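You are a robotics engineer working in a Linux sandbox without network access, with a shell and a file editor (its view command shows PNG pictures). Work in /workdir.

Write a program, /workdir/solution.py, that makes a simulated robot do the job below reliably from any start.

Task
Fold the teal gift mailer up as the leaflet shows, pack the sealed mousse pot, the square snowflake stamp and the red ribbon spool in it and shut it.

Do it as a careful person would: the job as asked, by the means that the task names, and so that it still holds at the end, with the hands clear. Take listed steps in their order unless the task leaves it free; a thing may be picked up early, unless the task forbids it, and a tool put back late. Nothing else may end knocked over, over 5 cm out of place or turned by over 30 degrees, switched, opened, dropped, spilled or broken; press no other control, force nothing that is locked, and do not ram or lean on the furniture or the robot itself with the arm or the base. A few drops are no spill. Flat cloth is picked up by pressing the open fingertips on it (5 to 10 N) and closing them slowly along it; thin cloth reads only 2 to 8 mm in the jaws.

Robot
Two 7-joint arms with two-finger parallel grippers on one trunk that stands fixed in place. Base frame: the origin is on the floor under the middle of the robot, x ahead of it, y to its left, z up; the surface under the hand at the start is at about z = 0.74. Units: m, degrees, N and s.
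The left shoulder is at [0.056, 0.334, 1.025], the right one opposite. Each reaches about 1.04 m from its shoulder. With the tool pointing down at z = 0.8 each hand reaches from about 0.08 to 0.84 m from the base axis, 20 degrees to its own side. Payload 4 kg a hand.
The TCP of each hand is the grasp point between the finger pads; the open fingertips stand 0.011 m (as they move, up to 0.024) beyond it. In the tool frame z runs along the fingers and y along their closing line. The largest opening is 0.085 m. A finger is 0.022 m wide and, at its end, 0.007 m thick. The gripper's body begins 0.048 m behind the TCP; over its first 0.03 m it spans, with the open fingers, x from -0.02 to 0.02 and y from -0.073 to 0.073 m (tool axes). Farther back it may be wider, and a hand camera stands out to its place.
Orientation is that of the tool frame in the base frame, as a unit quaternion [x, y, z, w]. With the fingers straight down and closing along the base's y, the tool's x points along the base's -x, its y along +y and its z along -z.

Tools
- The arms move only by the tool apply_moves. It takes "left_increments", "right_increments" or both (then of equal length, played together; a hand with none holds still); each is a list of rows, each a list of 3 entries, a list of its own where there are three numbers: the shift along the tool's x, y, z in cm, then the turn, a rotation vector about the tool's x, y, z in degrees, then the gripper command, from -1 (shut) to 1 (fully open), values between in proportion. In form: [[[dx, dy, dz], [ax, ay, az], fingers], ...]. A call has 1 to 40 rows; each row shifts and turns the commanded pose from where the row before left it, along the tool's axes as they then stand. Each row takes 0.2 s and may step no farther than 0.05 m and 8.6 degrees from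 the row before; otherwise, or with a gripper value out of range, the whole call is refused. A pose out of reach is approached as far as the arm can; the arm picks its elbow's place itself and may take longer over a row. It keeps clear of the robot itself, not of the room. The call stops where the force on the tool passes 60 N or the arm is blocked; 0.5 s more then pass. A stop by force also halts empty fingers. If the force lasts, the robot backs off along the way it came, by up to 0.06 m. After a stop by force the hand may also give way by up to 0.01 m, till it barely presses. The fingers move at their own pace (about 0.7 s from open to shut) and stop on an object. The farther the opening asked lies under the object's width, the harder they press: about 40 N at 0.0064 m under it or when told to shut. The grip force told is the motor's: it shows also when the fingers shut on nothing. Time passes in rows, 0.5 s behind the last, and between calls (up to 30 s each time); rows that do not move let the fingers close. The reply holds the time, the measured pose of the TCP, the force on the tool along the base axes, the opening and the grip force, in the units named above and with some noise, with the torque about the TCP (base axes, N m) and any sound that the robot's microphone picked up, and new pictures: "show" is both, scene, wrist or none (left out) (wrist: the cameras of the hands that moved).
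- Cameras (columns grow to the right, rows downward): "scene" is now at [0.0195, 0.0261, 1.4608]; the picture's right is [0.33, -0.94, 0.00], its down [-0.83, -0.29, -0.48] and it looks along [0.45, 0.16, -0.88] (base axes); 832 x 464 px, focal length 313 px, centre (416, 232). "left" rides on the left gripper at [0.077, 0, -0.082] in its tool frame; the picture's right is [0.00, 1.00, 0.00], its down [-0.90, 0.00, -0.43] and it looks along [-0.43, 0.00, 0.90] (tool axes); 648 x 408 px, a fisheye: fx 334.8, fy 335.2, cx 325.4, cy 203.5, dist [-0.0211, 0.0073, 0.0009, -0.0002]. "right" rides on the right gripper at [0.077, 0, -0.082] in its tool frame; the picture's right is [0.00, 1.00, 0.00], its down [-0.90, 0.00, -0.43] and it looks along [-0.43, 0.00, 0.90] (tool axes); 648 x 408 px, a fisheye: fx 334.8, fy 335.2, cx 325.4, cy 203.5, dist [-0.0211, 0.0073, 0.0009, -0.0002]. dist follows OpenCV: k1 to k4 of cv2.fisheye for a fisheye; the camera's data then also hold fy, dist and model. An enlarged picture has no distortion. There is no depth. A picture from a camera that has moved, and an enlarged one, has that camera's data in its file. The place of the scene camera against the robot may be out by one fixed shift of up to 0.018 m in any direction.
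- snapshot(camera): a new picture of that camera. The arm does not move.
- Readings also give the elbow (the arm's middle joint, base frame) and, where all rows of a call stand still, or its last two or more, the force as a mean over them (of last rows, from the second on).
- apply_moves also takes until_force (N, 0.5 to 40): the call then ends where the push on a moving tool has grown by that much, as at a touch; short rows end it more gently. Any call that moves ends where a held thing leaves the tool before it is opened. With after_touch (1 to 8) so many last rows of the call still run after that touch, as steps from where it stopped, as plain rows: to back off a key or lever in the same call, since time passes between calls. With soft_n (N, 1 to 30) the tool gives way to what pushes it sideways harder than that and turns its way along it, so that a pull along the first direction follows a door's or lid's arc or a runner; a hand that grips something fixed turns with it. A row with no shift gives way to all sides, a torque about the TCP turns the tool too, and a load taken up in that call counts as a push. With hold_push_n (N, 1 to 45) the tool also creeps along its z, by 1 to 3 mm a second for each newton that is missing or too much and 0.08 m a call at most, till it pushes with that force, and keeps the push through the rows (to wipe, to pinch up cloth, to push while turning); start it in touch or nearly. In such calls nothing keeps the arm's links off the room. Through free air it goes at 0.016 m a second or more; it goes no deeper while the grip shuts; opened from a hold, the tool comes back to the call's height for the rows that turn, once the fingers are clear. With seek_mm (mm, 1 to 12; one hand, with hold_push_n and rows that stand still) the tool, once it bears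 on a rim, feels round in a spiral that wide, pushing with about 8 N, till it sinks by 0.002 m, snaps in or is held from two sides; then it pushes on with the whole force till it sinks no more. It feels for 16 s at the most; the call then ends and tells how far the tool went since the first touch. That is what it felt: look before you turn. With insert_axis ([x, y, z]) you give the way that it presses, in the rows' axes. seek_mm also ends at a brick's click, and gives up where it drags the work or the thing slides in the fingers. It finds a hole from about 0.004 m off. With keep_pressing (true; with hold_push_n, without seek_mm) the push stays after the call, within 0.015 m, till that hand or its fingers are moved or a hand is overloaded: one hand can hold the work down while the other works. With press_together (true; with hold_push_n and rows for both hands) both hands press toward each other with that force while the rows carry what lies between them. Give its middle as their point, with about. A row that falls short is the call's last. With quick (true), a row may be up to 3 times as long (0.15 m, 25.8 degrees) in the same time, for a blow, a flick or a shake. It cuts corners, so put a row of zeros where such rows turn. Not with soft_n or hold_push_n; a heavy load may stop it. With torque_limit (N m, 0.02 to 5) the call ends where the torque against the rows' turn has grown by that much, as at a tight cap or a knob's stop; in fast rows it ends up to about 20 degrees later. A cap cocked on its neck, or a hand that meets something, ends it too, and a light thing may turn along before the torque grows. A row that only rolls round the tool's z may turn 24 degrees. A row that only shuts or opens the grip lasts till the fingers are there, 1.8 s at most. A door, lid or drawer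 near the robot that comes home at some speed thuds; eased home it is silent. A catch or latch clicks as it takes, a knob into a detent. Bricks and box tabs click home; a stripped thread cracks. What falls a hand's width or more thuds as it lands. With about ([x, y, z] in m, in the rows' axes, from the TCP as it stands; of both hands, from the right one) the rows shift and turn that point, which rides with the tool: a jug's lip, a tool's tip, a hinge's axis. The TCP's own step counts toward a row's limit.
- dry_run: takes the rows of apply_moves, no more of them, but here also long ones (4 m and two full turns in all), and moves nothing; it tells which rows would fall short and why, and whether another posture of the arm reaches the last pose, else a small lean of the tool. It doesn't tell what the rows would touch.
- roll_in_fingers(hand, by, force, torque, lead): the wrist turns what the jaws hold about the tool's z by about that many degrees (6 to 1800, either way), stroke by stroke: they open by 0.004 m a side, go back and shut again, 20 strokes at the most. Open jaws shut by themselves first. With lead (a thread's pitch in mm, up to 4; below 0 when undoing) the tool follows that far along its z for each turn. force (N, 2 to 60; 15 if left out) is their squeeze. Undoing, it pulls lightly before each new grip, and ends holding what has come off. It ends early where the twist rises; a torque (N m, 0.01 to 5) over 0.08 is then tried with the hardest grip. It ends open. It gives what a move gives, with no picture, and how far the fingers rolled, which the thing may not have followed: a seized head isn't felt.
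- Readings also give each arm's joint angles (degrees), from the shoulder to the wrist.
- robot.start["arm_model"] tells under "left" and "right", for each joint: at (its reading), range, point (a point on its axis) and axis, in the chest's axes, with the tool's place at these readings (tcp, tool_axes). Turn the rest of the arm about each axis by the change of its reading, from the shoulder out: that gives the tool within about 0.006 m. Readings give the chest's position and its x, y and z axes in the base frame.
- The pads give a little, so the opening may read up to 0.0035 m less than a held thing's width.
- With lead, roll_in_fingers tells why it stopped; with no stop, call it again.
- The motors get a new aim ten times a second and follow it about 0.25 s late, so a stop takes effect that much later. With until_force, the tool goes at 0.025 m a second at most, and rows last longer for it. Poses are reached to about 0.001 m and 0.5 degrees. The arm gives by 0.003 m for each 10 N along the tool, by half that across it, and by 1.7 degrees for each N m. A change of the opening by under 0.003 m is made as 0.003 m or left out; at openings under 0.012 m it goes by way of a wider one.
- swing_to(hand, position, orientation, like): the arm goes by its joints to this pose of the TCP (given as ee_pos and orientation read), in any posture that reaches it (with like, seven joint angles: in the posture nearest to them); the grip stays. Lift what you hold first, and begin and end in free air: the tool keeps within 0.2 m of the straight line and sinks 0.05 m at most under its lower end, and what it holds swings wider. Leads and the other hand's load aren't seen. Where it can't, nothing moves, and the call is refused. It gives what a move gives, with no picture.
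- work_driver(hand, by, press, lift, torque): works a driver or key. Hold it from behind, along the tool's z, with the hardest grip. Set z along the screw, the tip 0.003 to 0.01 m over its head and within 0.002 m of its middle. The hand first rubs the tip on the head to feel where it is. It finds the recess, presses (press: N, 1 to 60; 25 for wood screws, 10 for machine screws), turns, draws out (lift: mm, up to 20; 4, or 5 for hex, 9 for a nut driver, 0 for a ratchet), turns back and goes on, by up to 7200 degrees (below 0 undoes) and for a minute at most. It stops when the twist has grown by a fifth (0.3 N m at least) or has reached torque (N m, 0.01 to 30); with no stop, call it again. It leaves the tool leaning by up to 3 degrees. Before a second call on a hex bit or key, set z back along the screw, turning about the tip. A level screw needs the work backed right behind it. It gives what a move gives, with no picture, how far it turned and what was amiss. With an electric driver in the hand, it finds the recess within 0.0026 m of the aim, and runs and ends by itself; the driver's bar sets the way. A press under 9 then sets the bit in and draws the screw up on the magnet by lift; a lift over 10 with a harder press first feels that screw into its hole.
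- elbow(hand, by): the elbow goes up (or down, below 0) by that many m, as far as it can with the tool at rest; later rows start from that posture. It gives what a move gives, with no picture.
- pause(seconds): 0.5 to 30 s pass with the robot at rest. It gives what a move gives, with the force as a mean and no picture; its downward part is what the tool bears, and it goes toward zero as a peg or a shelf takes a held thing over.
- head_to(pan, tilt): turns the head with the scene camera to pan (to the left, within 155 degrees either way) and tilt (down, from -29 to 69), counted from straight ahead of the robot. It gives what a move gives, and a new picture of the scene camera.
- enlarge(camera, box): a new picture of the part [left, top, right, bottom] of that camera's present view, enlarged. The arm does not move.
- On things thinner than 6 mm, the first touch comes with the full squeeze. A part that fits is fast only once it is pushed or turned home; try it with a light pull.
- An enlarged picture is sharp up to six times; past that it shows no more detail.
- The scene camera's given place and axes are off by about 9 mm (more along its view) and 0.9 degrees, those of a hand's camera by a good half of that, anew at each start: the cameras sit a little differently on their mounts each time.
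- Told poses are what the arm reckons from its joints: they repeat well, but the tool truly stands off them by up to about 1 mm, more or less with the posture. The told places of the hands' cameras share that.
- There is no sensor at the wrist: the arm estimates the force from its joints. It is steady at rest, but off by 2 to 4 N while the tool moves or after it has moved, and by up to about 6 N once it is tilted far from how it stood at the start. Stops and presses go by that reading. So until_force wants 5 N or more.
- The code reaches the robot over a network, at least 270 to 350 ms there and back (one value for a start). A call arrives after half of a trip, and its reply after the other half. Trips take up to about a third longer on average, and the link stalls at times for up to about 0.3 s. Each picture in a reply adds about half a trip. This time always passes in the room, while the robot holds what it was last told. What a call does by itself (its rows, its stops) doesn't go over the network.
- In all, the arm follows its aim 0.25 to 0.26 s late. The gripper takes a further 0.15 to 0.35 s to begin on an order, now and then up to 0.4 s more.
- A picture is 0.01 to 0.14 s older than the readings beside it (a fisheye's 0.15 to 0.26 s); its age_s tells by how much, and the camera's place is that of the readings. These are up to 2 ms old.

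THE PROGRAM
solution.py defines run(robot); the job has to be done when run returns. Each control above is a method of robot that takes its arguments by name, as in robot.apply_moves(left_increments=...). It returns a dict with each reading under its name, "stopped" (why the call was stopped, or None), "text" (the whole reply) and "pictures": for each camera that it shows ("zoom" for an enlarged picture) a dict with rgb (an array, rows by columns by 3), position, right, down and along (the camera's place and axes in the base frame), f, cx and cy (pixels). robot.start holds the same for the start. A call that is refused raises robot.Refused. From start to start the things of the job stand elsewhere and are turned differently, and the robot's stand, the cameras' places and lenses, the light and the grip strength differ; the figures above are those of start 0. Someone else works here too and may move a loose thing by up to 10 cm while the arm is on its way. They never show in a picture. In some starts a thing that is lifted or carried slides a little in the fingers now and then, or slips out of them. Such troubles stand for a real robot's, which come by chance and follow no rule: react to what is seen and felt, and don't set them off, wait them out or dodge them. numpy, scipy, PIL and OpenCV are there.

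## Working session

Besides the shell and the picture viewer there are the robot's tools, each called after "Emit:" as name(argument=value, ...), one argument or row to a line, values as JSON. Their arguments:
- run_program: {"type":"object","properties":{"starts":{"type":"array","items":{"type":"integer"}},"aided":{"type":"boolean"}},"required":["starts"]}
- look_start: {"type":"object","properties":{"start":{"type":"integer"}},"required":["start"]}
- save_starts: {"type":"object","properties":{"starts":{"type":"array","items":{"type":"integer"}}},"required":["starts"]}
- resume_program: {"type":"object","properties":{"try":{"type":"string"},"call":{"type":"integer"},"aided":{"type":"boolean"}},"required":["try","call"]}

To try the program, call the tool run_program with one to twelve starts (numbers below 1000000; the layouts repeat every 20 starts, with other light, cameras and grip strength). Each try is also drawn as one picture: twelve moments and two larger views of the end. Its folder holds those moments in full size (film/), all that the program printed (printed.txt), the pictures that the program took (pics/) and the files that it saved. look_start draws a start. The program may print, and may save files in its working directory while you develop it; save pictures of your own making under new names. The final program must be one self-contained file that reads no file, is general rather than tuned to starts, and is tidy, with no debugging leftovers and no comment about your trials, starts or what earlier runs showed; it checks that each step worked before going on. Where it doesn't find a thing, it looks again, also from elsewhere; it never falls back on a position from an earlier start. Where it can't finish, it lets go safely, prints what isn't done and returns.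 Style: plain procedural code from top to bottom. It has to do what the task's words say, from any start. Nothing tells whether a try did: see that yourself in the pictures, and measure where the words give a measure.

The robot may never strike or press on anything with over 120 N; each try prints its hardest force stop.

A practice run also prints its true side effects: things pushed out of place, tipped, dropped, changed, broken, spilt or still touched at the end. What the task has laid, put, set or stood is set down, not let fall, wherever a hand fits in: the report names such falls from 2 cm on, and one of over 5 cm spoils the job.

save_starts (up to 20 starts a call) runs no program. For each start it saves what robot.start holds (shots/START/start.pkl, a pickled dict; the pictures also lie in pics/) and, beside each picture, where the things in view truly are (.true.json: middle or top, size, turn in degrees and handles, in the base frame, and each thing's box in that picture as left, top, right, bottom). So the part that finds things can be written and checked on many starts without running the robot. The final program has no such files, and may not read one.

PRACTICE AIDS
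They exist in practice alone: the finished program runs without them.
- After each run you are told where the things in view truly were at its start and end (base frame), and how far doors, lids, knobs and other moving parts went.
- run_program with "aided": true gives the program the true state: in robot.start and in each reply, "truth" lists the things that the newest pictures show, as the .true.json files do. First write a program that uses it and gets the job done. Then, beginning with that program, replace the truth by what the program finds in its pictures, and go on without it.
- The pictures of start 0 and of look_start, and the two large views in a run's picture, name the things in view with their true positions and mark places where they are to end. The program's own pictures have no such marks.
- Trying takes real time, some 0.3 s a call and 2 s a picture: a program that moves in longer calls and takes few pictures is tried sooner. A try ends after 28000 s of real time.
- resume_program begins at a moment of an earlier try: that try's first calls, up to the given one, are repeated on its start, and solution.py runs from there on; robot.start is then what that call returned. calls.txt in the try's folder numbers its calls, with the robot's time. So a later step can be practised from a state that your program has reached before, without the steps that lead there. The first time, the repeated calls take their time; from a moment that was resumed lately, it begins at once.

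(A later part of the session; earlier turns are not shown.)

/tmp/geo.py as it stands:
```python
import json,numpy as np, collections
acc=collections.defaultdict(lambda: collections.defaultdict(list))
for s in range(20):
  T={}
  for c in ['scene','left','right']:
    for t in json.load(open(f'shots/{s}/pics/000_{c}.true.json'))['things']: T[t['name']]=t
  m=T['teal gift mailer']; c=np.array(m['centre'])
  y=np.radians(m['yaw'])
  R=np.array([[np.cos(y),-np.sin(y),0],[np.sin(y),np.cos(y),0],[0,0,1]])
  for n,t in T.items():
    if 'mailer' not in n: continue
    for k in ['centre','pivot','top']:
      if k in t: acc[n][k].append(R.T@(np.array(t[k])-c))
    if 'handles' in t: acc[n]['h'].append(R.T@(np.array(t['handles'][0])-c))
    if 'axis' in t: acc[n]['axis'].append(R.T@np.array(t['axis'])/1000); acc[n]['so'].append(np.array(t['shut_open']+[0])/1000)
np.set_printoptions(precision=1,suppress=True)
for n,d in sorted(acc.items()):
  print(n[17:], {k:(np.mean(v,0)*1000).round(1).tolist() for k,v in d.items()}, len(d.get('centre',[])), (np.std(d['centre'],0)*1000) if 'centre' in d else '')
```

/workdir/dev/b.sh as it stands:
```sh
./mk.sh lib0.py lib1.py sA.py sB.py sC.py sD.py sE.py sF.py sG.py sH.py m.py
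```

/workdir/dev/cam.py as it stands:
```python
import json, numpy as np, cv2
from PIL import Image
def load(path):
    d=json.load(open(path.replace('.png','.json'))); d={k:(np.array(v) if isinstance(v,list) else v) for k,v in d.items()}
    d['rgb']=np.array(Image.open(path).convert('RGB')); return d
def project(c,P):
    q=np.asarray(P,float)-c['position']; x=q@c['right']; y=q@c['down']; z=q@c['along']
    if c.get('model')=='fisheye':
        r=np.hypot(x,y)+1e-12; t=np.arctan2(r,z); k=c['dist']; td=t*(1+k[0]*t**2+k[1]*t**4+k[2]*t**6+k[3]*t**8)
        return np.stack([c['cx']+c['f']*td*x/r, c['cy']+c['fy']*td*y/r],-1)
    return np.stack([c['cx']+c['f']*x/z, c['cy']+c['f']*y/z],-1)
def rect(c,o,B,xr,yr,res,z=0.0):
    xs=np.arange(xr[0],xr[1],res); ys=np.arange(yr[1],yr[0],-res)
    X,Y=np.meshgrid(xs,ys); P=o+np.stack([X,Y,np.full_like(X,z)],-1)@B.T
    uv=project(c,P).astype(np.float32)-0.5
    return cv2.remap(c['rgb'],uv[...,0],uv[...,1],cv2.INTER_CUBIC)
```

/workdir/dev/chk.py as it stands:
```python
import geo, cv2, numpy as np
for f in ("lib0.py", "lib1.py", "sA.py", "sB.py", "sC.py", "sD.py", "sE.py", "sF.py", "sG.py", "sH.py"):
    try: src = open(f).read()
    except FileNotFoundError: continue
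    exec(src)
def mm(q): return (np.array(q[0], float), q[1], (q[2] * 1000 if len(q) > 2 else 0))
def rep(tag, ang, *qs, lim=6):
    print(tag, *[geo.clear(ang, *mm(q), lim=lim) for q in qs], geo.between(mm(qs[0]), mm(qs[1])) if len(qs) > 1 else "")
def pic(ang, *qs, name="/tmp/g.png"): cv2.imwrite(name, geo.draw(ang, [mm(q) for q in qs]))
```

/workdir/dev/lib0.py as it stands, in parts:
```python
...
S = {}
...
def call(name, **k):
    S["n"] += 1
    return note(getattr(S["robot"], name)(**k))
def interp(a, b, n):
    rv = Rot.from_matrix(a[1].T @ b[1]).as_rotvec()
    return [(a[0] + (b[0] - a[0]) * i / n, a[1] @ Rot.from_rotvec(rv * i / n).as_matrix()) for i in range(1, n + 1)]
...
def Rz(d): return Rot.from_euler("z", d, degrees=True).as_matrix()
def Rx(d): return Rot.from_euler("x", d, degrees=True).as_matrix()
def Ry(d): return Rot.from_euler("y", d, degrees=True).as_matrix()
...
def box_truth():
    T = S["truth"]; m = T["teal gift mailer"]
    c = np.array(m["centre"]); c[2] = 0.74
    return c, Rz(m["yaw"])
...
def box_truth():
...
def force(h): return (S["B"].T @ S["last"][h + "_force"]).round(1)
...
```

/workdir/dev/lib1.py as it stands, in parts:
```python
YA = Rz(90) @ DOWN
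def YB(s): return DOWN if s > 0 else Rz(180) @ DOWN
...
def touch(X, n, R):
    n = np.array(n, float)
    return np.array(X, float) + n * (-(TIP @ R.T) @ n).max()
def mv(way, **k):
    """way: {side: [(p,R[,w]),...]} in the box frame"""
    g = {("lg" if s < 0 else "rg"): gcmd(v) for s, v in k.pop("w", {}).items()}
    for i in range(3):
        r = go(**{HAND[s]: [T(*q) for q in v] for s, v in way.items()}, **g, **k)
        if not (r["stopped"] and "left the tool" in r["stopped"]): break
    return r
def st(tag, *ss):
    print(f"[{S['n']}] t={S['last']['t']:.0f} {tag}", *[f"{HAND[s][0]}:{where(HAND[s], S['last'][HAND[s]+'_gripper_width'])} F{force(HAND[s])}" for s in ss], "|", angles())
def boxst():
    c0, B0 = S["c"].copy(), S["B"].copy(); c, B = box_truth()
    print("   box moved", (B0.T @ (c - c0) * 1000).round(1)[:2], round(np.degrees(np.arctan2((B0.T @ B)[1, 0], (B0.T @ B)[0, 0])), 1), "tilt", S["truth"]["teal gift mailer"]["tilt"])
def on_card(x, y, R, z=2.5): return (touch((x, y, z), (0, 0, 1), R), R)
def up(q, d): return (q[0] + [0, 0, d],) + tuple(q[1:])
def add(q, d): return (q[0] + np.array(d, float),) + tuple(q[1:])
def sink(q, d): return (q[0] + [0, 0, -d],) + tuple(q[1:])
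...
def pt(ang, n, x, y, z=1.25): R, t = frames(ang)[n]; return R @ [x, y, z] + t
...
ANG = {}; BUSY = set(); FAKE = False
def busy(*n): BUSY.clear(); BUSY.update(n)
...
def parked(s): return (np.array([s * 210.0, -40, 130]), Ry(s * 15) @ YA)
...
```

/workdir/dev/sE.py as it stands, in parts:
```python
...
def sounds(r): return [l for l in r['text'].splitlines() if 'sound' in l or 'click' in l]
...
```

Emit:
resume_program(
  try="runs/035_start7",
  call=191,
  aided=true,
)

```text
start 7: the program ran to its end; ended at 504 s after 19 calls; force stops 0; side effects: none; picture: runs/040_start7/film.png
truly, at the start (base frame, m): teal gift mailer middle [0.424, 0.186, 0.741], turned -78.0 degrees; sealed mousse pot middle [0.374, -0.161, 0.752], turned -96.0 degrees; teal gift mailer inside top [0.428, 0.187, 0.743], turned -78.0 degrees; square snowflake stamp middle [0.442, -0.169, 0.752], turned -80.0 degrees; red ribbon spool middle [0.557, -0.13, 0.751], turned -77.0 degrees; teal gift mailer left lid wing middle [0.569, 0.323, 0.741], turned to 0.0 degrees (shut 90.0, open 0.0); teal gift mailer left back ear middle [0.482, 0.316, 0.741], turned to 0.0 degrees (shut 90.0, open 0.0); teal gift mailer lid middle [0.59, 0.222, 0.741], turned to -0.0 degrees (shut 90.0, open 0.0); teal gift mailer back wall middle [0.508, 0.204, 0.741], turned to -0.0 degrees (shut 90.0, open 0.0); teal gift mailer left outer wall middle [0.398, 0.306, 0.741], turned to -0.0 degrees (shut 90.0, open 0.0); teal gift mailer tuck flap middle [0.668, 0.239, 0.741], turned to -0.0 degrees (shut 90.0, open 0.0); teal gift mailer left wall top middle [0.391, 0.337, 0.741], turned to 0.0 degrees (shut 90.0, open 0.0); teal gift mailer left inner wall middle [0.385,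 0.368, 0.741], turned to 0.0 degrees (shut 90.0, open 0.0); teal gift mailer right lid wing middle [0.612, 0.121, 0.741], turned to 0.0 degrees (shut 90.0, open 0.0); teal gift mailer right back ear middle [0.531, 0.092, 0.741], turned to 0.0 degrees (shut 90.0, open 0.0); teal gift mailer left front ear middle [0.318, 0.28, 0.741], turned to -0.0 degrees (shut 90.0, open 0.0)
truly, at the end (base frame, m): teal gift mailer middle [0.495, 0.139, 0.741], turned -90.0 degrees; sealed mousse pot middle [0.518, 0.138, 0.756], turned -96.0 degrees; teal gift mailer inside top [0.499, 0.139, 0.743], turned -90.0 degrees; square snowflake stamp middle [0.478, 0.187, 0.755], turned -90.0 degrees; red ribbon spool middle [0.474, 0.095, 0.754], turned -80.0 degrees; teal gift mailer left lid wing middle [0.53, 0.221, 0.855], turned to 88.7 degrees (shut 90.0, open 0.0); teal gift mailer right lid wing middle [0.53, 0.057, 0.855], turned to 91.2 degrees (shut 90.0, open 0.0); teal gift mailer left wall top middle [0.495, 0.229, 0.8], turned to 88.9 degrees (shut 90.0, open 0.0); teal gift mailer right wall top middle [0.495, 0.049, 0.8], turned to 84.2 degrees (shut 90.0, open 0.0); teal gift mailer left outer wall middle [0.495, 0.232, 0.771], turned to 89.5 degrees (shut 90.0, open 0.0); teal gift mailer right outer wall middle [0.495, 0.045, 0.771], turned to 89.5 degrees (shut 90.0, open 0.0); teal gift mailer left inner wall middle [0.495, 0.225, 0.771], turned to 90.4 degrees (shut 90.0, open 0.0); teal gift mailer right inner wall middle [0.495, 0.052, 0.772], turned to 95.0 degrees (shut 90.0, open 0.0); teal gift mailer right back ear middle [0.526, 0.049, 0.769], turned to 89.5 degrees (shut 90.0, open 0.0); teal gift mailer tuck flap middle [0.525, 0.139, 0.911], turned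 to 85.0 degrees (shut 90.0, open 0.0); teal gift mailer lid middle [0.551, 0.139, 0.854], turned to -0.1 degrees (shut 90.0, open 0.0)
truly, parts that move: teal gift mailer left lid wing turns from 90 (shut) to 0 (open) degrees: 0 at the start, -1.8 to 153 on the way, 88.7 at the end; teal gift mailer left back ear turns from 90 (shut) to 0 (open) degrees: 0 at the start, 0 to 89.5 on the way, 89.5 at the end; teal gift mailer lid turns from 90 (shut) to 0 (open) degrees: -0 at the start, -4.8 to 3.5 on the way, -0.1 at the end; teal gift mailer back wall turns from 90 (shut) to 0 (open) degrees: -0 at the start, -0 to 90.7 on the way, 90.3 at the end; teal gift mailer left outer wall turns from 90 (shut) to 0 (open) degrees: -0 at the start, -0 to 89.5 on the way, 89.5 at the end; teal gift mailer tuck flap turns from 90 (shut) to 0 (open) degrees: -0 at the start, -0 to 142.2 on the way, 85 at the end; teal gift mailer left wall top turns from 90 (shut) to 0 (open) degrees: 0 at the start, 0 to 88.9 on the way, 88.9 at the end; teal gift mailer left inner wall turns from 90 (shut) to 0 (open) degrees: 0 at the start, 0 to 90.4 on the way, 90.4 at the end
[2] t=460 on r:[-28.3  17.8 170. ] F[0.2 0.1 4.1] l:[-25.2  69.6  41.2] F[-0.3  1.2 -0.4] | B=89 F=89 Lbe=90 Li=90 Lw=89 Lo=90 Lt=89 Rbe=90 Rw=91 T=94
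[3] t=463 20 r:[-28.1 -20.2 147.2] F[0.2 1.4 0.9] l:[-25.2  68.9  41.2] F[-0.3  0.6 -0.4] | B=91 T=86
   box moved [ 0.1 -0.4] -0.2 tilt 0
[4] t=465 40 r:[-28.1 -41.3 116.8] F[0.9 1.3 0.8] l:[-25.6  67.6  41.1] F[-0.4  1.  -0.8] | Rt=84
   box moved [-0.4 -1.3] -0.1 tilt 0
[5] t=468 55 r:[-28.8 -50.1  92.7] F[ 0.7 -0.4  0.1] l:[-25.7  66.6  41.1] F[-0.3  1.3 -0.7] | 
   box moved [ 0.1 -1.5] 0.6 tilt 0
[6] t=469 61 r:[-28.4 -53.1  81.9] F[0.4 0.4 2.7] l:[-25.6  66.6  41.1] F[-0.2  1.3 -0.8] | 
   box moved [ 0.1 -1.5] 0.6 tilt 0
[7] t=470 67 r:[-28.5 -54.6  70.7] F[1.4 0.9 1.6] l:[-25.6  66.6  41.1] F[-0.2  1.3 -0.8] | Ri=95
   box moved [ 0.1 -1.5] 0.6 tilt 0
[8] t=471 69 r:[-28.6 -54.4  67.5] F[1.8 0.1 2. ] l:[-25.6  66.6  41.1] F[-0.2  1.2 -0.9] | 
   box moved [ 0.1 -1.5] 0.6 tilt 0
[9] t=475 off | 
   box moved [ 0.1 -1.5] 0.6 tilt 0
[11] t=480 70 [] r:[  1.2 -22.7  92.7] F[-1.2  1.6  1. ] | Ro=90
[12] t=481 78 [] r:[  1.1 -26.9  80.6] F[-0.8  2.2  1.5] | 
[13] t=482 85 [] r:[  0.5 -29.1  68.6] F[-0.2  1.5  1.7] | T=88
[14] t=483 90 [] r:[  0.9 -28.6  61.1] F[0.8 0.2 2.2] | T=100
[15] t=484 93 [] r:[  0.7 -28.7  57.1] F[0.6 0.  3.2] | T=106
[17] t=490 up r:[  1.6 -27.6  77.7] F[ 1.4  1.5 -1.7] | T=85
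[19] t=504 off | 
   box moved [0.3 0.5] 0.1 tilt 0
```

```bash
cd /workdir/dev
cat > sH.py <<'EOF'
def peek():
    c, B = S["c"], S["B"]; boxst(); S["c"], S["B"] = c, B
def H_hold(): return on_card(-92, -15, Ry(-50) @ YA, 60.5)
def H_pose(a, u, w, lean):
    """back finger's inner tip edge on the lid, u from its hinge"""
    R = Rx(lean) @ YB(1)
    X = pt(dict(back=90.5, lid=a), "lid", 30, 114.6 + u, 0)
    return (X - Rx(lean) @ [0, w / 2, 0], R, w / 1000)
def H_span(a, t, u):
    A = dict(back=90.5, lid=a, tuck=t); X = pt(A, "lid", 30, 114.6 + u, 0); p, q = pt(A, "tuck", 30, 224, 0), pt(A, "tuck", 30, 274, 0)
    k = (X[2] - p[2]) / (q[2] - p[2]); return X[1] - (p + k * (q - p))[1], k * 50
def stage_H():
    box_truth(); busy(); ANG["lid"] = 0; hold = H_hold(); w = 70
    start = H_pose(-5, 80, w, 0)
    mv({1: [add(start, (100, -10, 70)), up(start, 50)], -1: [up(add(hold, (-50, 0, 0)), 60), up(hold, 12)]}, w={1: w / 1000, -1: 0}, step=0.04, turn=8)
    busy("lid", "tuck", "Lwing", "Rwing", "back", "Ltop", "Louter")
    mv({1: [start], -1: [sink(hold, 5)]}, step=0.008); st("on", 1, -1)
    U = lambda a: np.interp(a, (0, 30, 52), (80, 74, 60))
    for A in ((0, 10, 20, 30), (40, 46, 52)):
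        mv({1: [H_pose(a, U(a), w, 0) for a in A]}, step=0.008); st(A[-1], 1, -1); peek()
    w, v = H_span(52, 114, 60); print(w, v)
    r = mv({1: [H_pose(52, 60, (w + 70) / 2, 0)]}, w={1: (w + 70) / 2000}); r = mv({1: [H_pose(52, 60, w, 0)]}, w={1: w / 1000}); st(f"squeeze {r['right_gripper_width']}", 1, -1)
    for A in ((56, 60), (63, 66), (69,)):
        mv({1: [H_pose(a, 60, w, a - 52) for a in A]}, step=0.005); st(A[-1], 1, -1); peek()
        if force("right")[2] > 20: return
    for w in (62, 72, 84):
        mv({1: [H_pose(69, 60, w, 17)]}, w={1: w / 1000})
    st("open", 1)
    for a in (75, 80, 85, 90, 93):
        r = mv({1: [H_pose(a, np.interp(a, (70, 90), (60, 85)), w, 17)]}, step=0.006); st(f"{a} {sounds(r)}", 1)
        if force("right")[2] > 25: return
    call("pause", seconds=3)
    mv({1: [H_pose(80, 85, w, 17)]}, step=0.006); st("up", 1)
    mv({1: [up(H_pose(80, 85, w, 17), 90), parked(1)], -1: [up(add(hold, (-30, 0, 0)), 40), parked(-1)]}); call("pause", seconds=10); st("off"); boxst()
EOF
sh b.sh; python3 fake.py 0.496 0.139
cat > /tmp/t.py <<'EOF'
exec(open('chk.py').read())
print(H_span(52,114,60))
for a,t,u,w,l in ((0,85,80,70,0),(20,85,76,70,0),(30,85,74,70,0),(40,85,68,70,0),(52,85,60,70,0),(52,114,60,H_span(52,114,60)[0],0),(69,114,60,H_span(52,114,60)[0],17),(90,90,85,84,17)):
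    A=dict(front=90,back=90.5,ear=90,outer=90,top=90,inner=90,wing=89,tuck=t,lid=a)
    rep(a,A,H_pose(a,u,w,l),H_hold())
EOF
python3 /tmp/t.py
```

```text
calls 22 time 48Traceback (most recent call last):
  File "/tmp/t.py", line 1, in <module>
    exec(open('chk.py').read())
    ~~~~^^^^^^^^^^^^^^^^^^^^^^^
  File "<string>", line 1, in <module>
  File "/tmp/geo.py", line 6, in <module>
    for t in json.load(open(f'shots/{s}/pics/000_{c}.true.json'))['things']: T[t['name']]=t
                       ~~~~^^^^^^^^^^^^^^^^^^^^^^^^^^^^^^^^^^^^^
FileNotFoundError: [Errno 2] No such file or directory: 'shots/0/pics/000_scene.true.json'
```

```bash
cd /workdir/dev; rm -f /tmp/geo.py /tmp/cam.py /tmp/kin.py; cp /tmp/t.py t2.py; python3 t2.py
```

```text
(np.float64(48.219885691459254), np.float64(30.20756710622417))
0 {'padP/lid': 0.0, 'padP/tuck': 1.5, 'fol/lid': 5.3, 'fol/tuck': 5.9} {'padP/Louter': 2.6, 'padP/Ltop': 2.4, 'padM/Ltop': 5.5} 85.7
20 {'padP/lid': 0.0} {'padP/Louter': 2.6, 'padP/Ltop': 2.4, 'padM/Ltop': 5.5} 79.1
30 {'padP/lid': 0.0, 'padM/tuck': 4.8} {'padP/Louter': 2.6, 'padP/Ltop': 2.4, 'padM/Ltop': 5.5, 'padM/Lwing': 5.0, 'fol/Lwing': 4.9} 74.4
40 {'padP/lid': -0.0, 'padM/tuck': 0.7} {'padP/Louter': 2.6, 'padP/Ltop': 2.4, 'padM/Ltop': 5.5, 'padM/Lwing': 3.7, 'fol/Lwing': 4.9} 67.4
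52 {'padP/lid': -0.0, 'padM/tuck': 1.3} {'padP/Louter': 2.6, 'padP/Ltop': 2.4, 'padM/Ltop': 5.5, 'padM/Lwing': 3.9, 'fol/Lwing': 5.2} 60.4
52 {'padP/lid': -0.1, 'padM/tuck': -0.1} {'padP/Louter': 2.6, 'padP/Ltop': 2.4, 'padM/Ltop': 5.5, 'padM/Lwing': 3.9, 'fol/Lwing': 5.2} 62.4
69 {'padP/lid': -0.1, 'padM/tuck': -0.1} {'padP/Louter': 2.6, 'padP/Ltop': 2.4, 'padM/Ltop': 5.5, 'padM/Lwing': 4.3, 'fol/Lwing': 5.6} 57.0
90 {'padP/lid': -0.0} {'padP/Louter': 2.6, 'padP/Ltop': 2.4, 'padM/Ltop': 5.5} 69.6
```

Emit:
resume_program(
  try="runs/035_start7",
  call=191,
  aided=true,
)

```text
start 7: the program ran to its end; ended at 471 s after 8 calls; force stops 0; side effects: sampler lid is still touched; sampler flap is still touched; picture: runs/041_start7/film.png
truly, at the start (base frame, m): teal gift mailer middle [0.424, 0.186, 0.741], turned -78.0 degrees; sealed mousse pot middle [0.374, -0.161, 0.752], turned -96.0 degrees; teal gift mailer inside top [0.428, 0.187, 0.743], turned -78.0 degrees; square snowflake stamp middle [0.442, -0.169, 0.752], turned -80.0 degrees; red ribbon spool middle [0.557, -0.13, 0.751], turned -77.0 degrees; teal gift mailer left lid wing middle [0.569, 0.323, 0.741], turned to 0.0 degrees (shut 90.0, open 0.0); teal gift mailer left back ear middle [0.482, 0.316, 0.741], turned to 0.0 degrees (shut 90.0, open 0.0); teal gift mailer lid middle [0.59, 0.222, 0.741], turned to -0.0 degrees (shut 90.0, open 0.0); teal gift mailer back wall middle [0.508, 0.204, 0.741], turned to -0.0 degrees (shut 90.0, open 0.0); teal gift mailer left outer wall middle [0.398, 0.306, 0.741], turned to -0.0 degrees (shut 90.0, open 0.0); teal gift mailer tuck flap middle [0.668, 0.239, 0.741], turned to -0.0 degrees (shut 90.0, open 0.0);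 teal gift mailer left wall top middle [0.391, 0.337, 0.741], turned to 0.0 degrees (shut 90.0, open 0.0); teal gift mailer left inner wall middle [0.385, 0.368, 0.741], turned to 0.0 degrees (shut 90.0, open 0.0); teal gift mailer right lid wing middle [0.612, 0.121, 0.741], turned to 0.0 degrees (shut 90.0, open 0.0); teal gift mailer right back ear middle [0.531, 0.092, 0.741], turned to 0.0 degrees (shut 90.0, open 0.0); teal gift mailer left front ear middle [0.318, 0.28, 0.741], turned to -0.0 degrees (shut 90.0, open 0.0)
truly, at the end (base frame, m): teal gift mailer middle [0.445, 0.134, 0.741], turned -91.0 degrees; sealed mousse pot middle [0.471, 0.133, 0.756], turned -98.0 degrees; teal gift mailer inside top [0.449, 0.134, 0.743], turned -91.0 degrees; square snowflake stamp middle [0.428, 0.183, 0.755], turned -92.0 degrees; red ribbon spool middle [0.423, 0.089, 0.754], turned -81.0 degrees; teal gift mailer lid middle [0.488, 0.133, 0.853], turned to 11.8 degrees (shut 90.0, open 0.0); teal gift mailer tuck flap middle [0.457, 0.134, 0.889], turned to 119.8 degrees (shut 90.0, open 0.0); teal gift mailer left wall top middle [0.448, 0.224, 0.8], turned to 88.8 degrees (shut 90.0, open 0.0); teal gift mailer left lid wing middle [0.469, 0.216, 0.849], turned to 88.6 degrees (shut 90.0, open 0.0); teal gift mailer right lid wing middle [0.465, 0.052, 0.849], turned to 91.1 degrees (shut 90.0, open 0.0); teal gift mailer left outer wall middle [0.448, 0.228, 0.771], turned to 89.5 degrees (shut 90.0, open 0.0); teal gift mailer left inner wall middle [0.447, 0.22, 0.771], turned to 90.5 degrees (shut 90.0, open 0.0); teal gift mailer right wall top middle [0.443, 0.044, 0.8], turned to 84.2 degrees (shut 90.0, open 0.0); teal gift mailer back wall middle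 [0.501, 0.133, 0.771], turned to 91.3 degrees (shut 90.0, open 0.0); teal gift mailer right inner wall middle [0.443, 0.048, 0.772], turned to 95.0 degrees (shut 90.0, open 0.0); teal gift mailer right back ear middle [0.474, 0.043, 0.769], turned to 89.5 degrees (shut 90.0, open 0.0)
truly, parts that move: teal gift mailer left lid wing turns from 90 (shut) to 0 (open) degrees: 0 at the start, 0 to 88.7 on the way, 88.6 at the end; teal gift mailer left back ear turns from 90 (shut) to 0 (open) degrees: 0 at the start, 0 to 89.5 on the way, 89.5 at the end; teal gift mailer lid turns from 90 (shut) to 0 (open) degrees: -0 at the start, -1.4 to 11.8 on the way, 11.8 at the end; teal gift mailer back wall turns from 90 (shut) to 0 (open) degrees: -0 at the start, -0 to 91.3 on the way, 91.3 at the end; teal gift mailer left outer wall turns from 90 (shut) to 0 (open) degrees: -0 at the start, -0 to 89.5 on the way, 89.5 at the end; teal gift mailer tuck flap turns from 90 (shut) to 0 (open) degrees: -0 at the start, -0 to 119.8 on the way, 119.8 at the end; teal gift mailer left wall top turns from 90 (shut) to 0 (open) degrees: 0 at the start, 0 to 88.9 on the way, 88.8 at the end; teal gift mailer left inner wall turns from 90 (shut) to 0 (open) degrees: 0 at the start, 0 to 90.5 on the way, 90.5 at the end
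[2] t=460 on r:[ 30.2  28.1 140.3] F[0.5 1.2 2. ] l:[-91.2 -14.6  60.1] F[-1.1 -0.4  0.5] | B=89 F=89 Lbe=90 Li=90 Lw=89 Lo=90 Lt=89 Rw=91 Rt=84 T=85
[3] t=463 30 r:[ 30.1 -16.6 125.5] F[-0.   1.8  0.6] l:[-91.2 -14.6  60.1] F[-1.  -0.4  0.4] | B=91 lid=4 Ri=95
   box moved [  3.3 -30.4] -3.5 tilt 0
[4] t=465 52 r:[ 28.2 -25.2 102.9] F[0.1 1.7 8.5] l:[-91.2 -14.6  60.1] F[-1.1 -0.4  0.3] | lid=10 T=93
   box moved [  2.8 -36.7] -4.1 tilt 0
48.219885691459254 30.20756710622417
[6] t=468 squeeze 0.0548 r:[ 30.6 -14.8 101.5] F[0.3 1.2 3.1] l:[-91.2 -14.5  60.1] F[-1.1 -0.4  0.3] | lid=1 Rbe=90 T=116
[7] t=469 60 r:[ 29.9 -17.7  98.3] F[ 1.6  3.6 14.2] l:[-91.1 -14.7  60.1] F[-1.1 -0.4  0.4] | lid=7 T=118
   box moved [  5.7 -50.6] -0.3 tilt 0
[8] t=470 66 r:[ 29.6 -19.6  96.2] F[ 4.4  0.5 22.4] l:[-91.  -14.8  60.3] F[-1.1 -0.5  0.3] | lid=12 T=120
   box moved [  5.7 -50.4] -0.5 tilt 0
```

```bash
cd /workdir/dev
cat > sH.py <<'EOF'
def peek():
    c, B = S["c"], S["B"]; boxst(); S["c"], S["B"] = c, B
def H_stop(gap):
    R = Rz(-30) @ Ry(58) @ YA
    return (touch((0, -57.75 - gap, 22), (0, -1, 0), R), R)
def H_pose(a, u, w, lean):
    """back finger's inner tip edge on the lid, u from its hinge"""
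    R = Ry(-10) @ YB(-1)
    X = pt(dict(back=90.5, lid=a), "lid", 0, 114.6 + u, 0)
    R = Rx(lean) @ YB(-1)
    return (X - Rx(lean) @ [0, w / 2, 0], R, w / 1000)
def H_span(a, t, u):
    A = dict(back=90.5, lid=a, tuck=t); X = pt(A, "lid", 30, 114.6 + u, 0); p, q = pt(A, "tuck", 30, 224, 0), pt(A, "tuck", 30, 274, 0)
    k = (X[2] - p[2]) / (q[2] - p[2]); return X[1] - (p + k * (q - p))[1], k * 50
def stage_H():
    box_truth(); busy(); ANG["lid"] = 0; w = 72
    start = H_pose(-5, 80, w, 0)
    mv({-1: [add(start, (-100, -10, 70)), up(start, 50)], 1: [add(H_stop(20), (120, -30, 80)), add(H_stop(20), (30, 0, 20))]}, w={-1: w / 1000, 1: 0}, step=0.04, turn=8)
    busy("lid", "tuck", "Lwing", "Rwing", "back", "front")
    mv({-1: [start], 1: [H_stop(8), H_stop(0)]}, step=0.008); st("on", 1, -1)
    U = lambda a: np.interp(a, (0, 30, 52), (80, 74, 60))
    for A in ((0, 10, 20, 30), (40, 46, 52)):
        mv({-1: [H_pose(a, U(a), w, 0) for a in A]}, step=0.008); st(A[-1], 1, -1); peek()
    w, v = H_span(52, 114, 60); print(w, v)
    r = mv({-1: [H_pose(52, 60, (w + 70) / 2, 0)]}, w={-1: (w + 70) / 2000}); r = mv({-1: [H_pose(52, 60, w, 0)]}, w={-1: w / 1000}); st(f"squeeze {r['left_gripper_width']}", 1, -1); peek()
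    for A in ((56, 60), (63, 66), (69,)):
        mv({-1: [H_pose(a, 60, w, a - 52) for a in A]}, step=0.005); st(A[-1], 1, -1); peek()
        if force("left")[2] > 20: return
    for w in (62, 72, 84):
        mv({-1: [H_pose(69, 60, w, 17)]}, w={-1: w / 1000})
    st("open", -1); mv({1: [add(H_stop(20), (120, -30, 40))]})
    for a in (75, 80, 85, 90, 93):
        r = mv({-1: [H_pose(a, np.interp(a, (70, 90), (60, 85)), w, 17)]}, step=0.006); st(f"{a} {sounds(r)}", -1)
        if force("left")[2] > 25: return
    call("pause", seconds=3)
    mv({-1: [H_pose(80, 85, w, 17)]}, step=0.006); st("up", -1)
    mv({-1: [up(H_pose(80, 85, w, 17), 90), parked(-1)], 1: [parked(1)]}); call("pause", seconds=10); st("off"); boxst()
EOF
sh b.sh; python3 fake.py 0.496 0.139
cat > t2.py <<'EOF'
exec(open('chk.py').read())
for a,t,u,w,l in ((0,85,80,72,0),(40,85,68,72,0),(52,85,60,72,0),(52,114,60,H_span(52,114,60)[0],0),(69,114,60,H_span(52,114,60)[0],17),(69,100,60,84,17),(90,90,85,84,17)):
    A=dict(front=90,back=90.5,ear=90,outer=90,top=90,inner=90,wing=89,tuck=t,lid=a)
    rep(a,A,H_pose(a,u,w,l),H_stop(0))
EOF
python3 t2.py
```

```text
!! call 2 line 392 (15 rows): {'right IK': (12, 13, [4.0, 61.0, -44.0, 145.0, 1.0, -66.0, 137.0])}
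!! call 10 line 401 (1 rows): {'hands': (0, 12.5)}
!! call 11 line 404 (1 rows): {'hands': (0, 8.6)}
!! call 12 line 404 (1 rows): {'hands': (0, 5.2)}
!! call 13 line 404 (1 rows): {'hands': (0, 3.2)}
!! call 14 line 405 (5 rows): {'hands': (0, 13.5), 'right IK': (4, 55, [1.0, 67.0, -40.0, 145.0, 8.0, -72.0, 140.0])}
!! call 22 line 411 (21 rows): {'right IK': (0, 15, [-3.0, 56.0, -42.0, 145.0, 6.0, -53.0, 138.0])}
calls 23 time 51
0 {'padM/lid': 0.0, 'padM/tuck': 1.5, 'fol/lid': 5.3, 'fol/tuck': 5.9} {'padP/front': -0.7, 'padM/front': 1.1, 'fol/front': 0.6} 64.9
40 {'padP/tuck': 2.4, 'padM/lid': -0.0} {'padP/front': -0.7, 'padM/front': 1.1, 'fol/front': 0.6} 27.6
52 {'padP/tuck': 2.7, 'padM/lid': -0.0} {'padP/front': -0.7, 'padM/front': 1.1, 'fol/front': 0.6} 21.1
52 {'padP/tuck': -0.1, 'padM/lid': -0.1} {'padP/front': -0.7, 'padM/front': 1.1, 'fol/front': 0.6} 34.3
69 {'padP/tuck': -0.1, 'padM/lid': -0.1} {'padP/front': -0.7, 'padM/front': 1.1, 'fol/front': 0.6} 12.5
69 {'padM/lid': -0.0} {'padP/front': -0.7, 'padM/front': 1.1, 'fol/front': 0.6} 3.2
90 {'padM/lid': -0.0} {'padP/front': -0.7, 'padP/tuck': 2.7, 'padM/front': 1.1, 'padM/tuck': 4.5, 'fol/front': 0.6, 'fol/tuck': 3.9} 1.3
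```

```bash
cd /workdir/dev; python3 - <<'EOF'
s=open('sH.py').read()
s=s.replace("[add(H_stop(20), (120, -30, 80)), add(H_stop(20), (30, 0, 20))]","[add(H_stop(20), (70, 0, 90)), add(H_stop(15), (20, 0, 20))]")
s=s.replace("""st("open", -1); mv({1: [add(H_stop(20), (120, -30, 40))]})""","""st("open", -1)""")
s=s.replace("    w, v = H_span(52, 114, 60)","    mv({1: [add(H_stop(15), (20, 0, 0)), add(H_stop(20), (70, 0, 60))]}); peek()\n    w, v = H_span(52, 114, 60)")
open('sH.py','w').write(s)
EOF
sh b.sh; python3 fake.py 0.496 0.139
```

```text
!! call 14 line 405 (1 rows): {'hands': (0, 13.1)}
!! call 15 line 408 (2 rows): {'hands': (1, 6.6)}
!! call 16 line 408 (2 rows): {'hands': (1, 2.5)}
!! call 17 line 408 (2 rows): {'hands': (1, 0.6)}
!! call 18 line 408 (2 rows): {'hands': (1, 0.3)}
!! call 19 line 408 (1 rows): {'hands': (0, 0.5)}
!! call 21 line 411 (4 rows): {'hands': (0, 0.7)}
!! call 22 line 412 (21 rows): {'hands': (0, 11.2)}
calls 23 time 51
```

```bash
cd /workdir/dev; sed -i 's/add(H_stop(20), (70, 0, 60))\]}); peek()/add(H_stop(20), (130, 20, 60))]}); peek()/' sH.py; sh b.sh; python3 fake.py 0.496 0.139
```

```text
calls 23 time 51
```

Emit:
resume_program(
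  try="runs/035_start7",
  call=191,
  aided=true,
)

```text
start 7: the program ran to its end; ended at 507 s after 23 calls; force stops 0; side effects: none; picture: runs/042_start7/film.png
truly, at the start (base frame, m): teal gift mailer middle [0.424, 0.186, 0.741], turned -78.0 degrees; sealed mousse pot middle [0.374, -0.161, 0.752], turned -96.0 degrees; teal gift mailer inside top [0.428, 0.187, 0.743], turned -78.0 degrees; square snowflake stamp middle [0.442, -0.169, 0.752], turned -80.0 degrees; red ribbon spool middle [0.557, -0.13, 0.751], turned -77.0 degrees; teal gift mailer left lid wing middle [0.569, 0.323, 0.741], turned to 0.0 degrees (shut 90.0, open 0.0); teal gift mailer left back ear middle [0.482, 0.316, 0.741], turned to 0.0 degrees (shut 90.0, open 0.0); teal gift mailer lid middle [0.59, 0.222, 0.741], turned to -0.0 degrees (shut 90.0, open 0.0); teal gift mailer back wall middle [0.508, 0.204, 0.741], turned to -0.0 degrees (shut 90.0, open 0.0); teal gift mailer left outer wall middle [0.398, 0.306, 0.741], turned to -0.0 degrees (shut 90.0, open 0.0); teal gift mailer tuck flap middle [0.668, 0.239, 0.741], turned to -0.0 degrees (shut 90.0, open 0.0); teal gift mailer left wall top middle [0.391, 0.337, 0.741], turned to 0.0 degrees (shut 90.0, open 0.0); teal gift mailer left inner wall middle [0.385, 0.368, 0.741], turned to 0.0 degrees (shut 90.0, open 0.0); teal gift mailer right lid wing middle [0.612, 0.121, 0.741], turned to 0.0 degrees (shut 90.0, open 0.0); teal gift mailer right back ear middle [0.531, 0.092, 0.741], turned to 0.0 degrees (shut 90.0, open 0.0); teal gift mailer left front ear middle [0.318, 0.28, 0.741], turned to -0.0 degrees (shut 90.0, open 0.0)
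truly, at the end (base frame, m): teal gift mailer middle [0.465, 0.138, 0.741], turned -92.0 degrees; sealed mousse pot middle [0.49, 0.138, 0.756], turned -98.0 degrees; teal gift mailer inside top [0.469, 0.138, 0.743], turned -92.0 degrees; square snowflake stamp middle [0.448, 0.19, 0.755], turned -91.0 degrees; red ribbon spool middle [0.442, 0.093, 0.754], turned -82.0 degrees; teal gift mailer right wall top middle [0.463, 0.048, 0.8], turned to 84.2 degrees (shut 90.0, open 0.0); teal gift mailer left wall top middle [0.468, 0.229, 0.8], turned to 88.9 degrees (shut 90.0, open 0.0); teal gift mailer right outer wall middle [0.463, 0.045, 0.771], turned to 89.5 degrees (shut 90.0, open 0.0); teal gift mailer left outer wall middle [0.468, 0.232, 0.771], turned to 89.5 degrees (shut 90.0, open 0.0); teal gift mailer right inner wall middle [0.463, 0.052, 0.772], turned to 95.0 degrees (shut 90.0, open 0.0); teal gift mailer right lid wing middle [0.463, 0.057, 0.776], turned to 91.2 degrees (shut 90.0, open 0.0); teal gift mailer left lid wing middle [0.468, 0.221, 0.776], turned to 88.9 degrees (shut 90.0, open 0.0); teal gift mailer left inner wall middle [0.468, 0.225, 0.771], turned to 90.4 degrees (shut 90.0, open 0.0); teal gift mailer right back ear middle [0.494, 0.048, 0.769], turned to 89.5 degrees (shut 90.0, open 0.0); teal gift mailer lid middle [0.466, 0.138, 0.797], turned to 91.0 degrees (shut 90.0, open 0.0); teal gift mailer tuck flap middle [0.412, 0.14, 0.769], turned to 88.5 degrees (shut 90.0, open 0.0)
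truly, parts that move: teal gift mailer left lid wing turns from 90 (shut) to 0 (open) degrees: 0 at the start, 0 to 88.9 on the way, 88.9 at the end; teal gift mailer left back ear turns from 90 (shut) to 0 (open) degrees: 0 at the start, 0 to 89.5 on the way, 89.5 at the end; teal gift mailer lid turns from 90 (shut) to 0 (open) degrees: -0 at the start, -1.4 to 91.1 on the way, 91 at the end; teal gift mailer back wall turns from 90 (shut) to 0 (open) degrees: -0 at the start, -0 to 91.3 on the way, 91.3 at the end; teal gift mailer left outer wall turns from 90 (shut) to 0 (open) degrees: -0 at the start, -0 to 89.5 on the way, 89.5 at the end; teal gift mailer tuck flap turns from 90 (shut) to 0 (open) degrees: -0 at the start, -0 to 121.4 on the way, 88.5 at the end; teal gift mailer left wall top turns from 90 (shut) to 0 (open) degrees: 0 at the start, 0 to 88.9 on the way, 88.9 at the end; teal gift mailer left inner wall turns from 90 (shut) to 0 (open) degrees: 0 at the start, 0 to 90.4 on the way, 90.4 at the end
[2] t=461 on r:[ -0.4 -69.3  22.5] F[1.9 0.9 1.2] l:[ -0.3  27.3 139.4] F[-1.7  0.2  1.2] | B=89 F=89 Li=90 Lw=89 Lt=89 Ri=95 Rw=91 Ro=90 Rt=84 T=85
[3] t=463 30 r:[ -0.6 -69.8  22.6] F[ 1.8 -0.3  1.2] l:[ -0.4 -16.5 125.1] F[-1.   3.   4.3] | B=91 lid=27
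   box moved [ 0.2 -0.2] 0.1 tilt 0
[4] t=465 52 r:[ -0.4 -69.3  22.6] F[1.8 0.8 1.2] l:[ -0.4 -27.1  98.3] F[-1.3  0.8  4.3] | lid=49
   box moved [0.2 0.3] -0.1 tilt 0
   box moved [0.2 0.3] -0.1 tilt 0
48.219885691459254 30.20756710622417
  stopped: stopped in row 1 (left hand): the held thing left the tool; the comman
[8] t=471 squeeze 0.0476 r:[129.8 -69.1  82.1] F[-0.   0.1 -0.3] l:[  0.1 -14.7  98.5] F[-3.4 -1.1  3.7] | lid=46 T=121
   box moved [ 0.3 -4.7] -0.1 tilt 0
[9] t=472 60 r:[129.8 -69.   82.1] F[-0.3  0.3 -0.2] l:[  0.3 -19.5  87.6] F[-1.8 -0.   4.7] | lid=55
   box moved [ 0.5 -4.2] 0.1 tilt 0
[10] t=474 66 r:[129.8 -69.   82.1] F[-0.3  0.2 -0.2] l:[  0.1 -22.   79.1] F[-2.3  0.7  1.9] | lid=62
   box moved [ 0.5 -3.2] 0.1 tilt 0
[11] t=475 69 r:[129.8 -69.   82.1] F[-0.3  0.2 -0.2] l:[ -0.7 -22.8  75. ] F[-3.3  0.8  2.5] | lid=66 T=119
   box moved [-0.  -2.6] -0.2 tilt 0
[14] t=479 open l:[  0.1 -40.   69.8] F[-1.9  0.9  0.5] | lid=64 T=104
[15] t=480 75 [] l:[  0.4 -47.6  66.9] F[-1.1  1.9  3.2] | lid=67
[16] t=482 80 [] l:[  0.5 -55.   61.8] F[-0.7  2.7  2.3] | lid=73 T=102
[17] t=483 85 [] l:[  0.  -61.9  55.8] F[-0.8  3.4  3.1] | lid=80 T=98
[18] t=484 90 [] l:[  0.7 -69.1  49.4] F[0.6 2.6 2.9] | lid=87 T=93
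[19] t=485 93 [] l:[  0.5 -69.6  45.8] F[0.5 1.8 4.1] | lid=91 T=89
[21] t=490 up l:[ -0.1 -68.3  62.8] F[-2.7  0.8 -3. ] | 
[23] t=506 off | Lbe=90 Lo=90 Rbe=90
   box moved [  1.1 -30.7] -0.9 tilt 0
```

View /workdir/runs/042_start7/film.png

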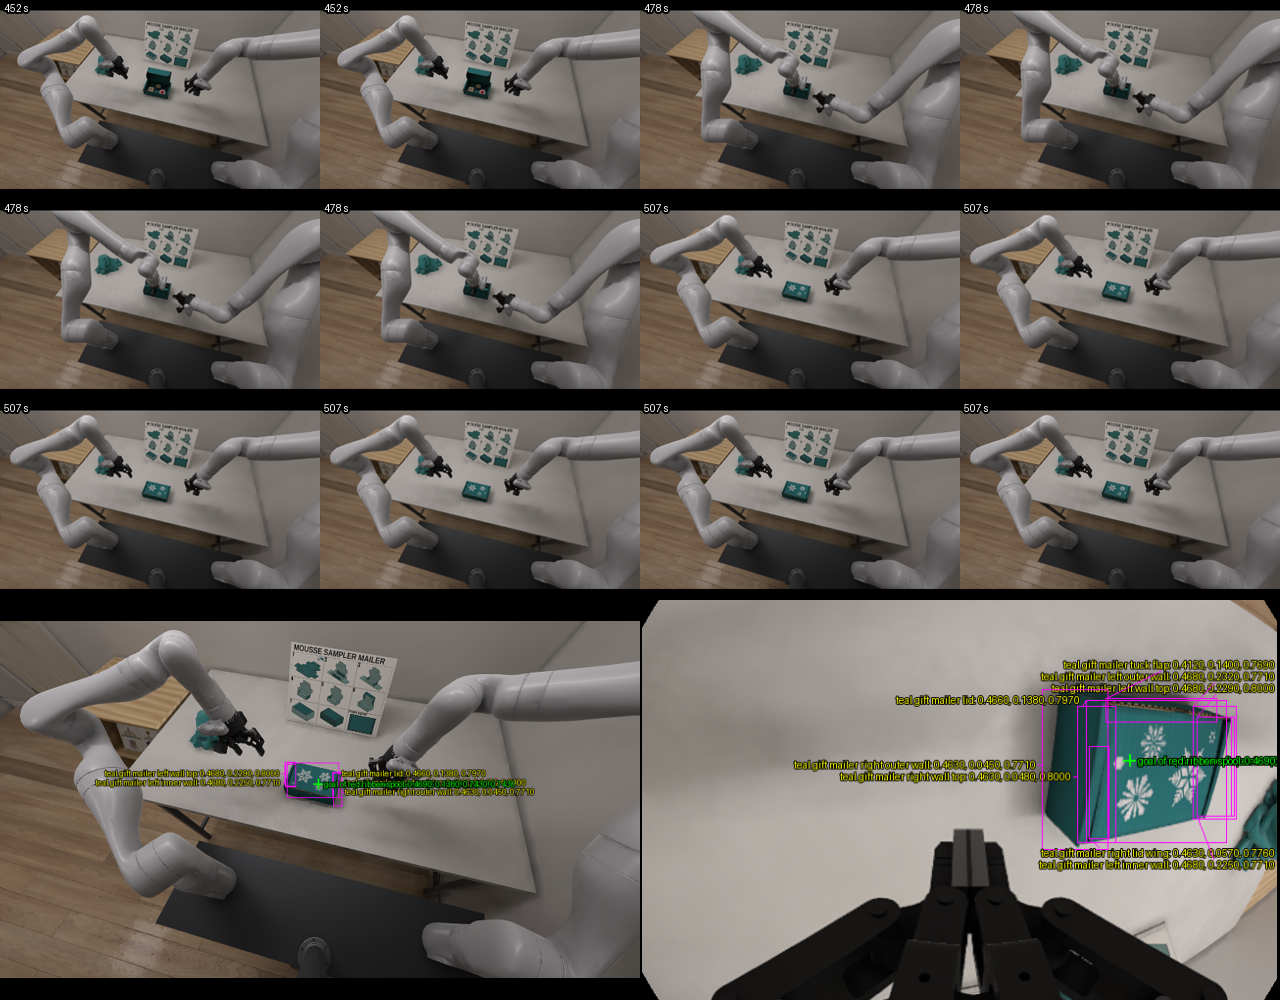

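```bash
cd /workdir; ls runs/042_start7 runs/042_start7/film; tail -30 runs/042_start7/calls.txt | cut -c1-200; python3 - <<'EOF'
import json
d=json.load(open('shots/7/pics/'+sorted(__import__('os').listdir('shots/7/pics'))[0])) if 0 else None
import glob
print(glob.glob('shots/7/pics/*'))
f=[x for x in glob.glob('shots/7/pics/*true.json') if 'scene' in x][0]
d=json.load(open(f))
for k,v in d.items():
    if k!='things': print(k,v)
for t in d['things'][:8]: print(t)
EOF
```

```text
runs/042_start7:
calls.txt
film
film.png
pics
printed.txt
solution.py

runs/042_start7/film:
00_452s.png
01_452s.png
02_478s.png
03_478s.png
04_478s.png
05_478s.png
06_507s.png
07_507s.png
08_507s.png
09_507s.png
10_507s.png
11_507s.png
185 434.0 s apply_moves
186 435.8 s apply_moves
187 441.6 s pause
188 444.6 s apply_moves
189 446.1 s apply_moves
190 452.5 s apply_moves
191 452.8 s snapshot
192 457.5 s apply_moves
193 460.8 s apply_moves
194 463.0 s apply_moves
195 464.6 s apply_moves
196 466.8 s apply_moves
197 468.2 s apply_moves
198 469.8 s apply_moves
199 470.8 s apply_moves
200 472.4 s apply_moves
201 473.6 s apply_moves
202 474.6 s apply_moves
203 476.1 s apply_moves
204 477.7 s apply_moves
205 479.2 s apply_moves
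206 480.4 s apply_moves
207 481.5 s apply_moves
208 482.7 s apply_moves
209 483.9 s apply_moves
210 484.9 s apply_moves
211 488.7 s pause
212 490.3 s apply_moves
213 495.7 s apply_moves
214 506.5 s pause
['shots/7/pics/000_scene.png', 'shots/7/pics/000_left.json', 'shots/7/pics/000_left.png', 'shots/7/pics/000_scene.json', 'shots/7/pics/000_scene.true.json', 'shots/7/pics/000_right.true.json', 'shots/7/pics/000_right.png', 'shots/7/pics/000_left.true.json', 'shots/7/pics/000_right.json']
time_s 0.0
{'name': 'teal gift mailer', 'centre': [0.424, 0.186, 0.741], 'size': [0.186, 0.113, 0.003], 'yaw': -78.0, 'tilt': 0, 'foot_top_z': [0.74, 0.743], 'box': [354, 207, 420, 243]}
{'name': 'sealed mousse pot', 'centre': [0.374, -0.161, 0.752], 'size': [0.046, 0.046, 0.025], 'yaw': -96.0, 'tilt': 0, 'foot_top_z': [0.74, 0.765], 'box': [497, 255, 516, 274]}
{'name': 'teal gift mailer inside', 'top': [0.428, 0.187, 0.743], 'size': [0.142, 0.086], 'yaw': -78.0}
{'name': 'square snowflake stamp', 'centre': [0.442, -0.169, 0.752], 'size': [0.04, 0.04, 0.024], 'yaw': -80.0, 'tilt': 0, 'foot_top_z': [0.74, 0.764], 'box': [503, 235, 520, 252]}
{'name': 'red ribbon spool', 'centre': [0.557, -0.13, 0.751], 'size': [0.044, 0.044, 0.023], 'yaw': -77.0, 'tilt': 0, 'foot_top_z': [0.74, 0.763], 'box': [493, 200, 510, 216]}
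{'name': 'teal gift mailer left lid wing', 'centre': [0.569, 0.323, 0.741], 'handles': [[0.576, 0.345, 0.741]], 'moves': 'turns', 'axis': [0.98, 0.21, 0.0], 'pivot': [0.571, 0.302, 0.741], 'now': 0.0, 'shut_open': [90.0, 0.0], 'box': [352, 167, 368, 191]}
{'name': 'teal gift mailer left back ear', 'centre': [0.482, 0.316, 0.741], 'handles': [[0.474, 0.334, 0.741]], 'moves': 'turns', 'axis': [0.98, 0.21, 0.0], 'pivot': [0.489, 0.292, 0.741], 'now': 0.0, 'shut_open': [90.0, 0.0], 'box': [344, 192, 362, 207]}
{'name': 'teal gift mailer lid', 'centre': [0.59, 0.222, 0.741], 'moves': 'turns', 'axis': [0.21, -0.98, 0.0], 'pivot': [0.536, 0.21, 0.741], 'now': -0.0, 'shut_open': [90.0, 0.0], 'box': [365, 165, 418, 193]}
```

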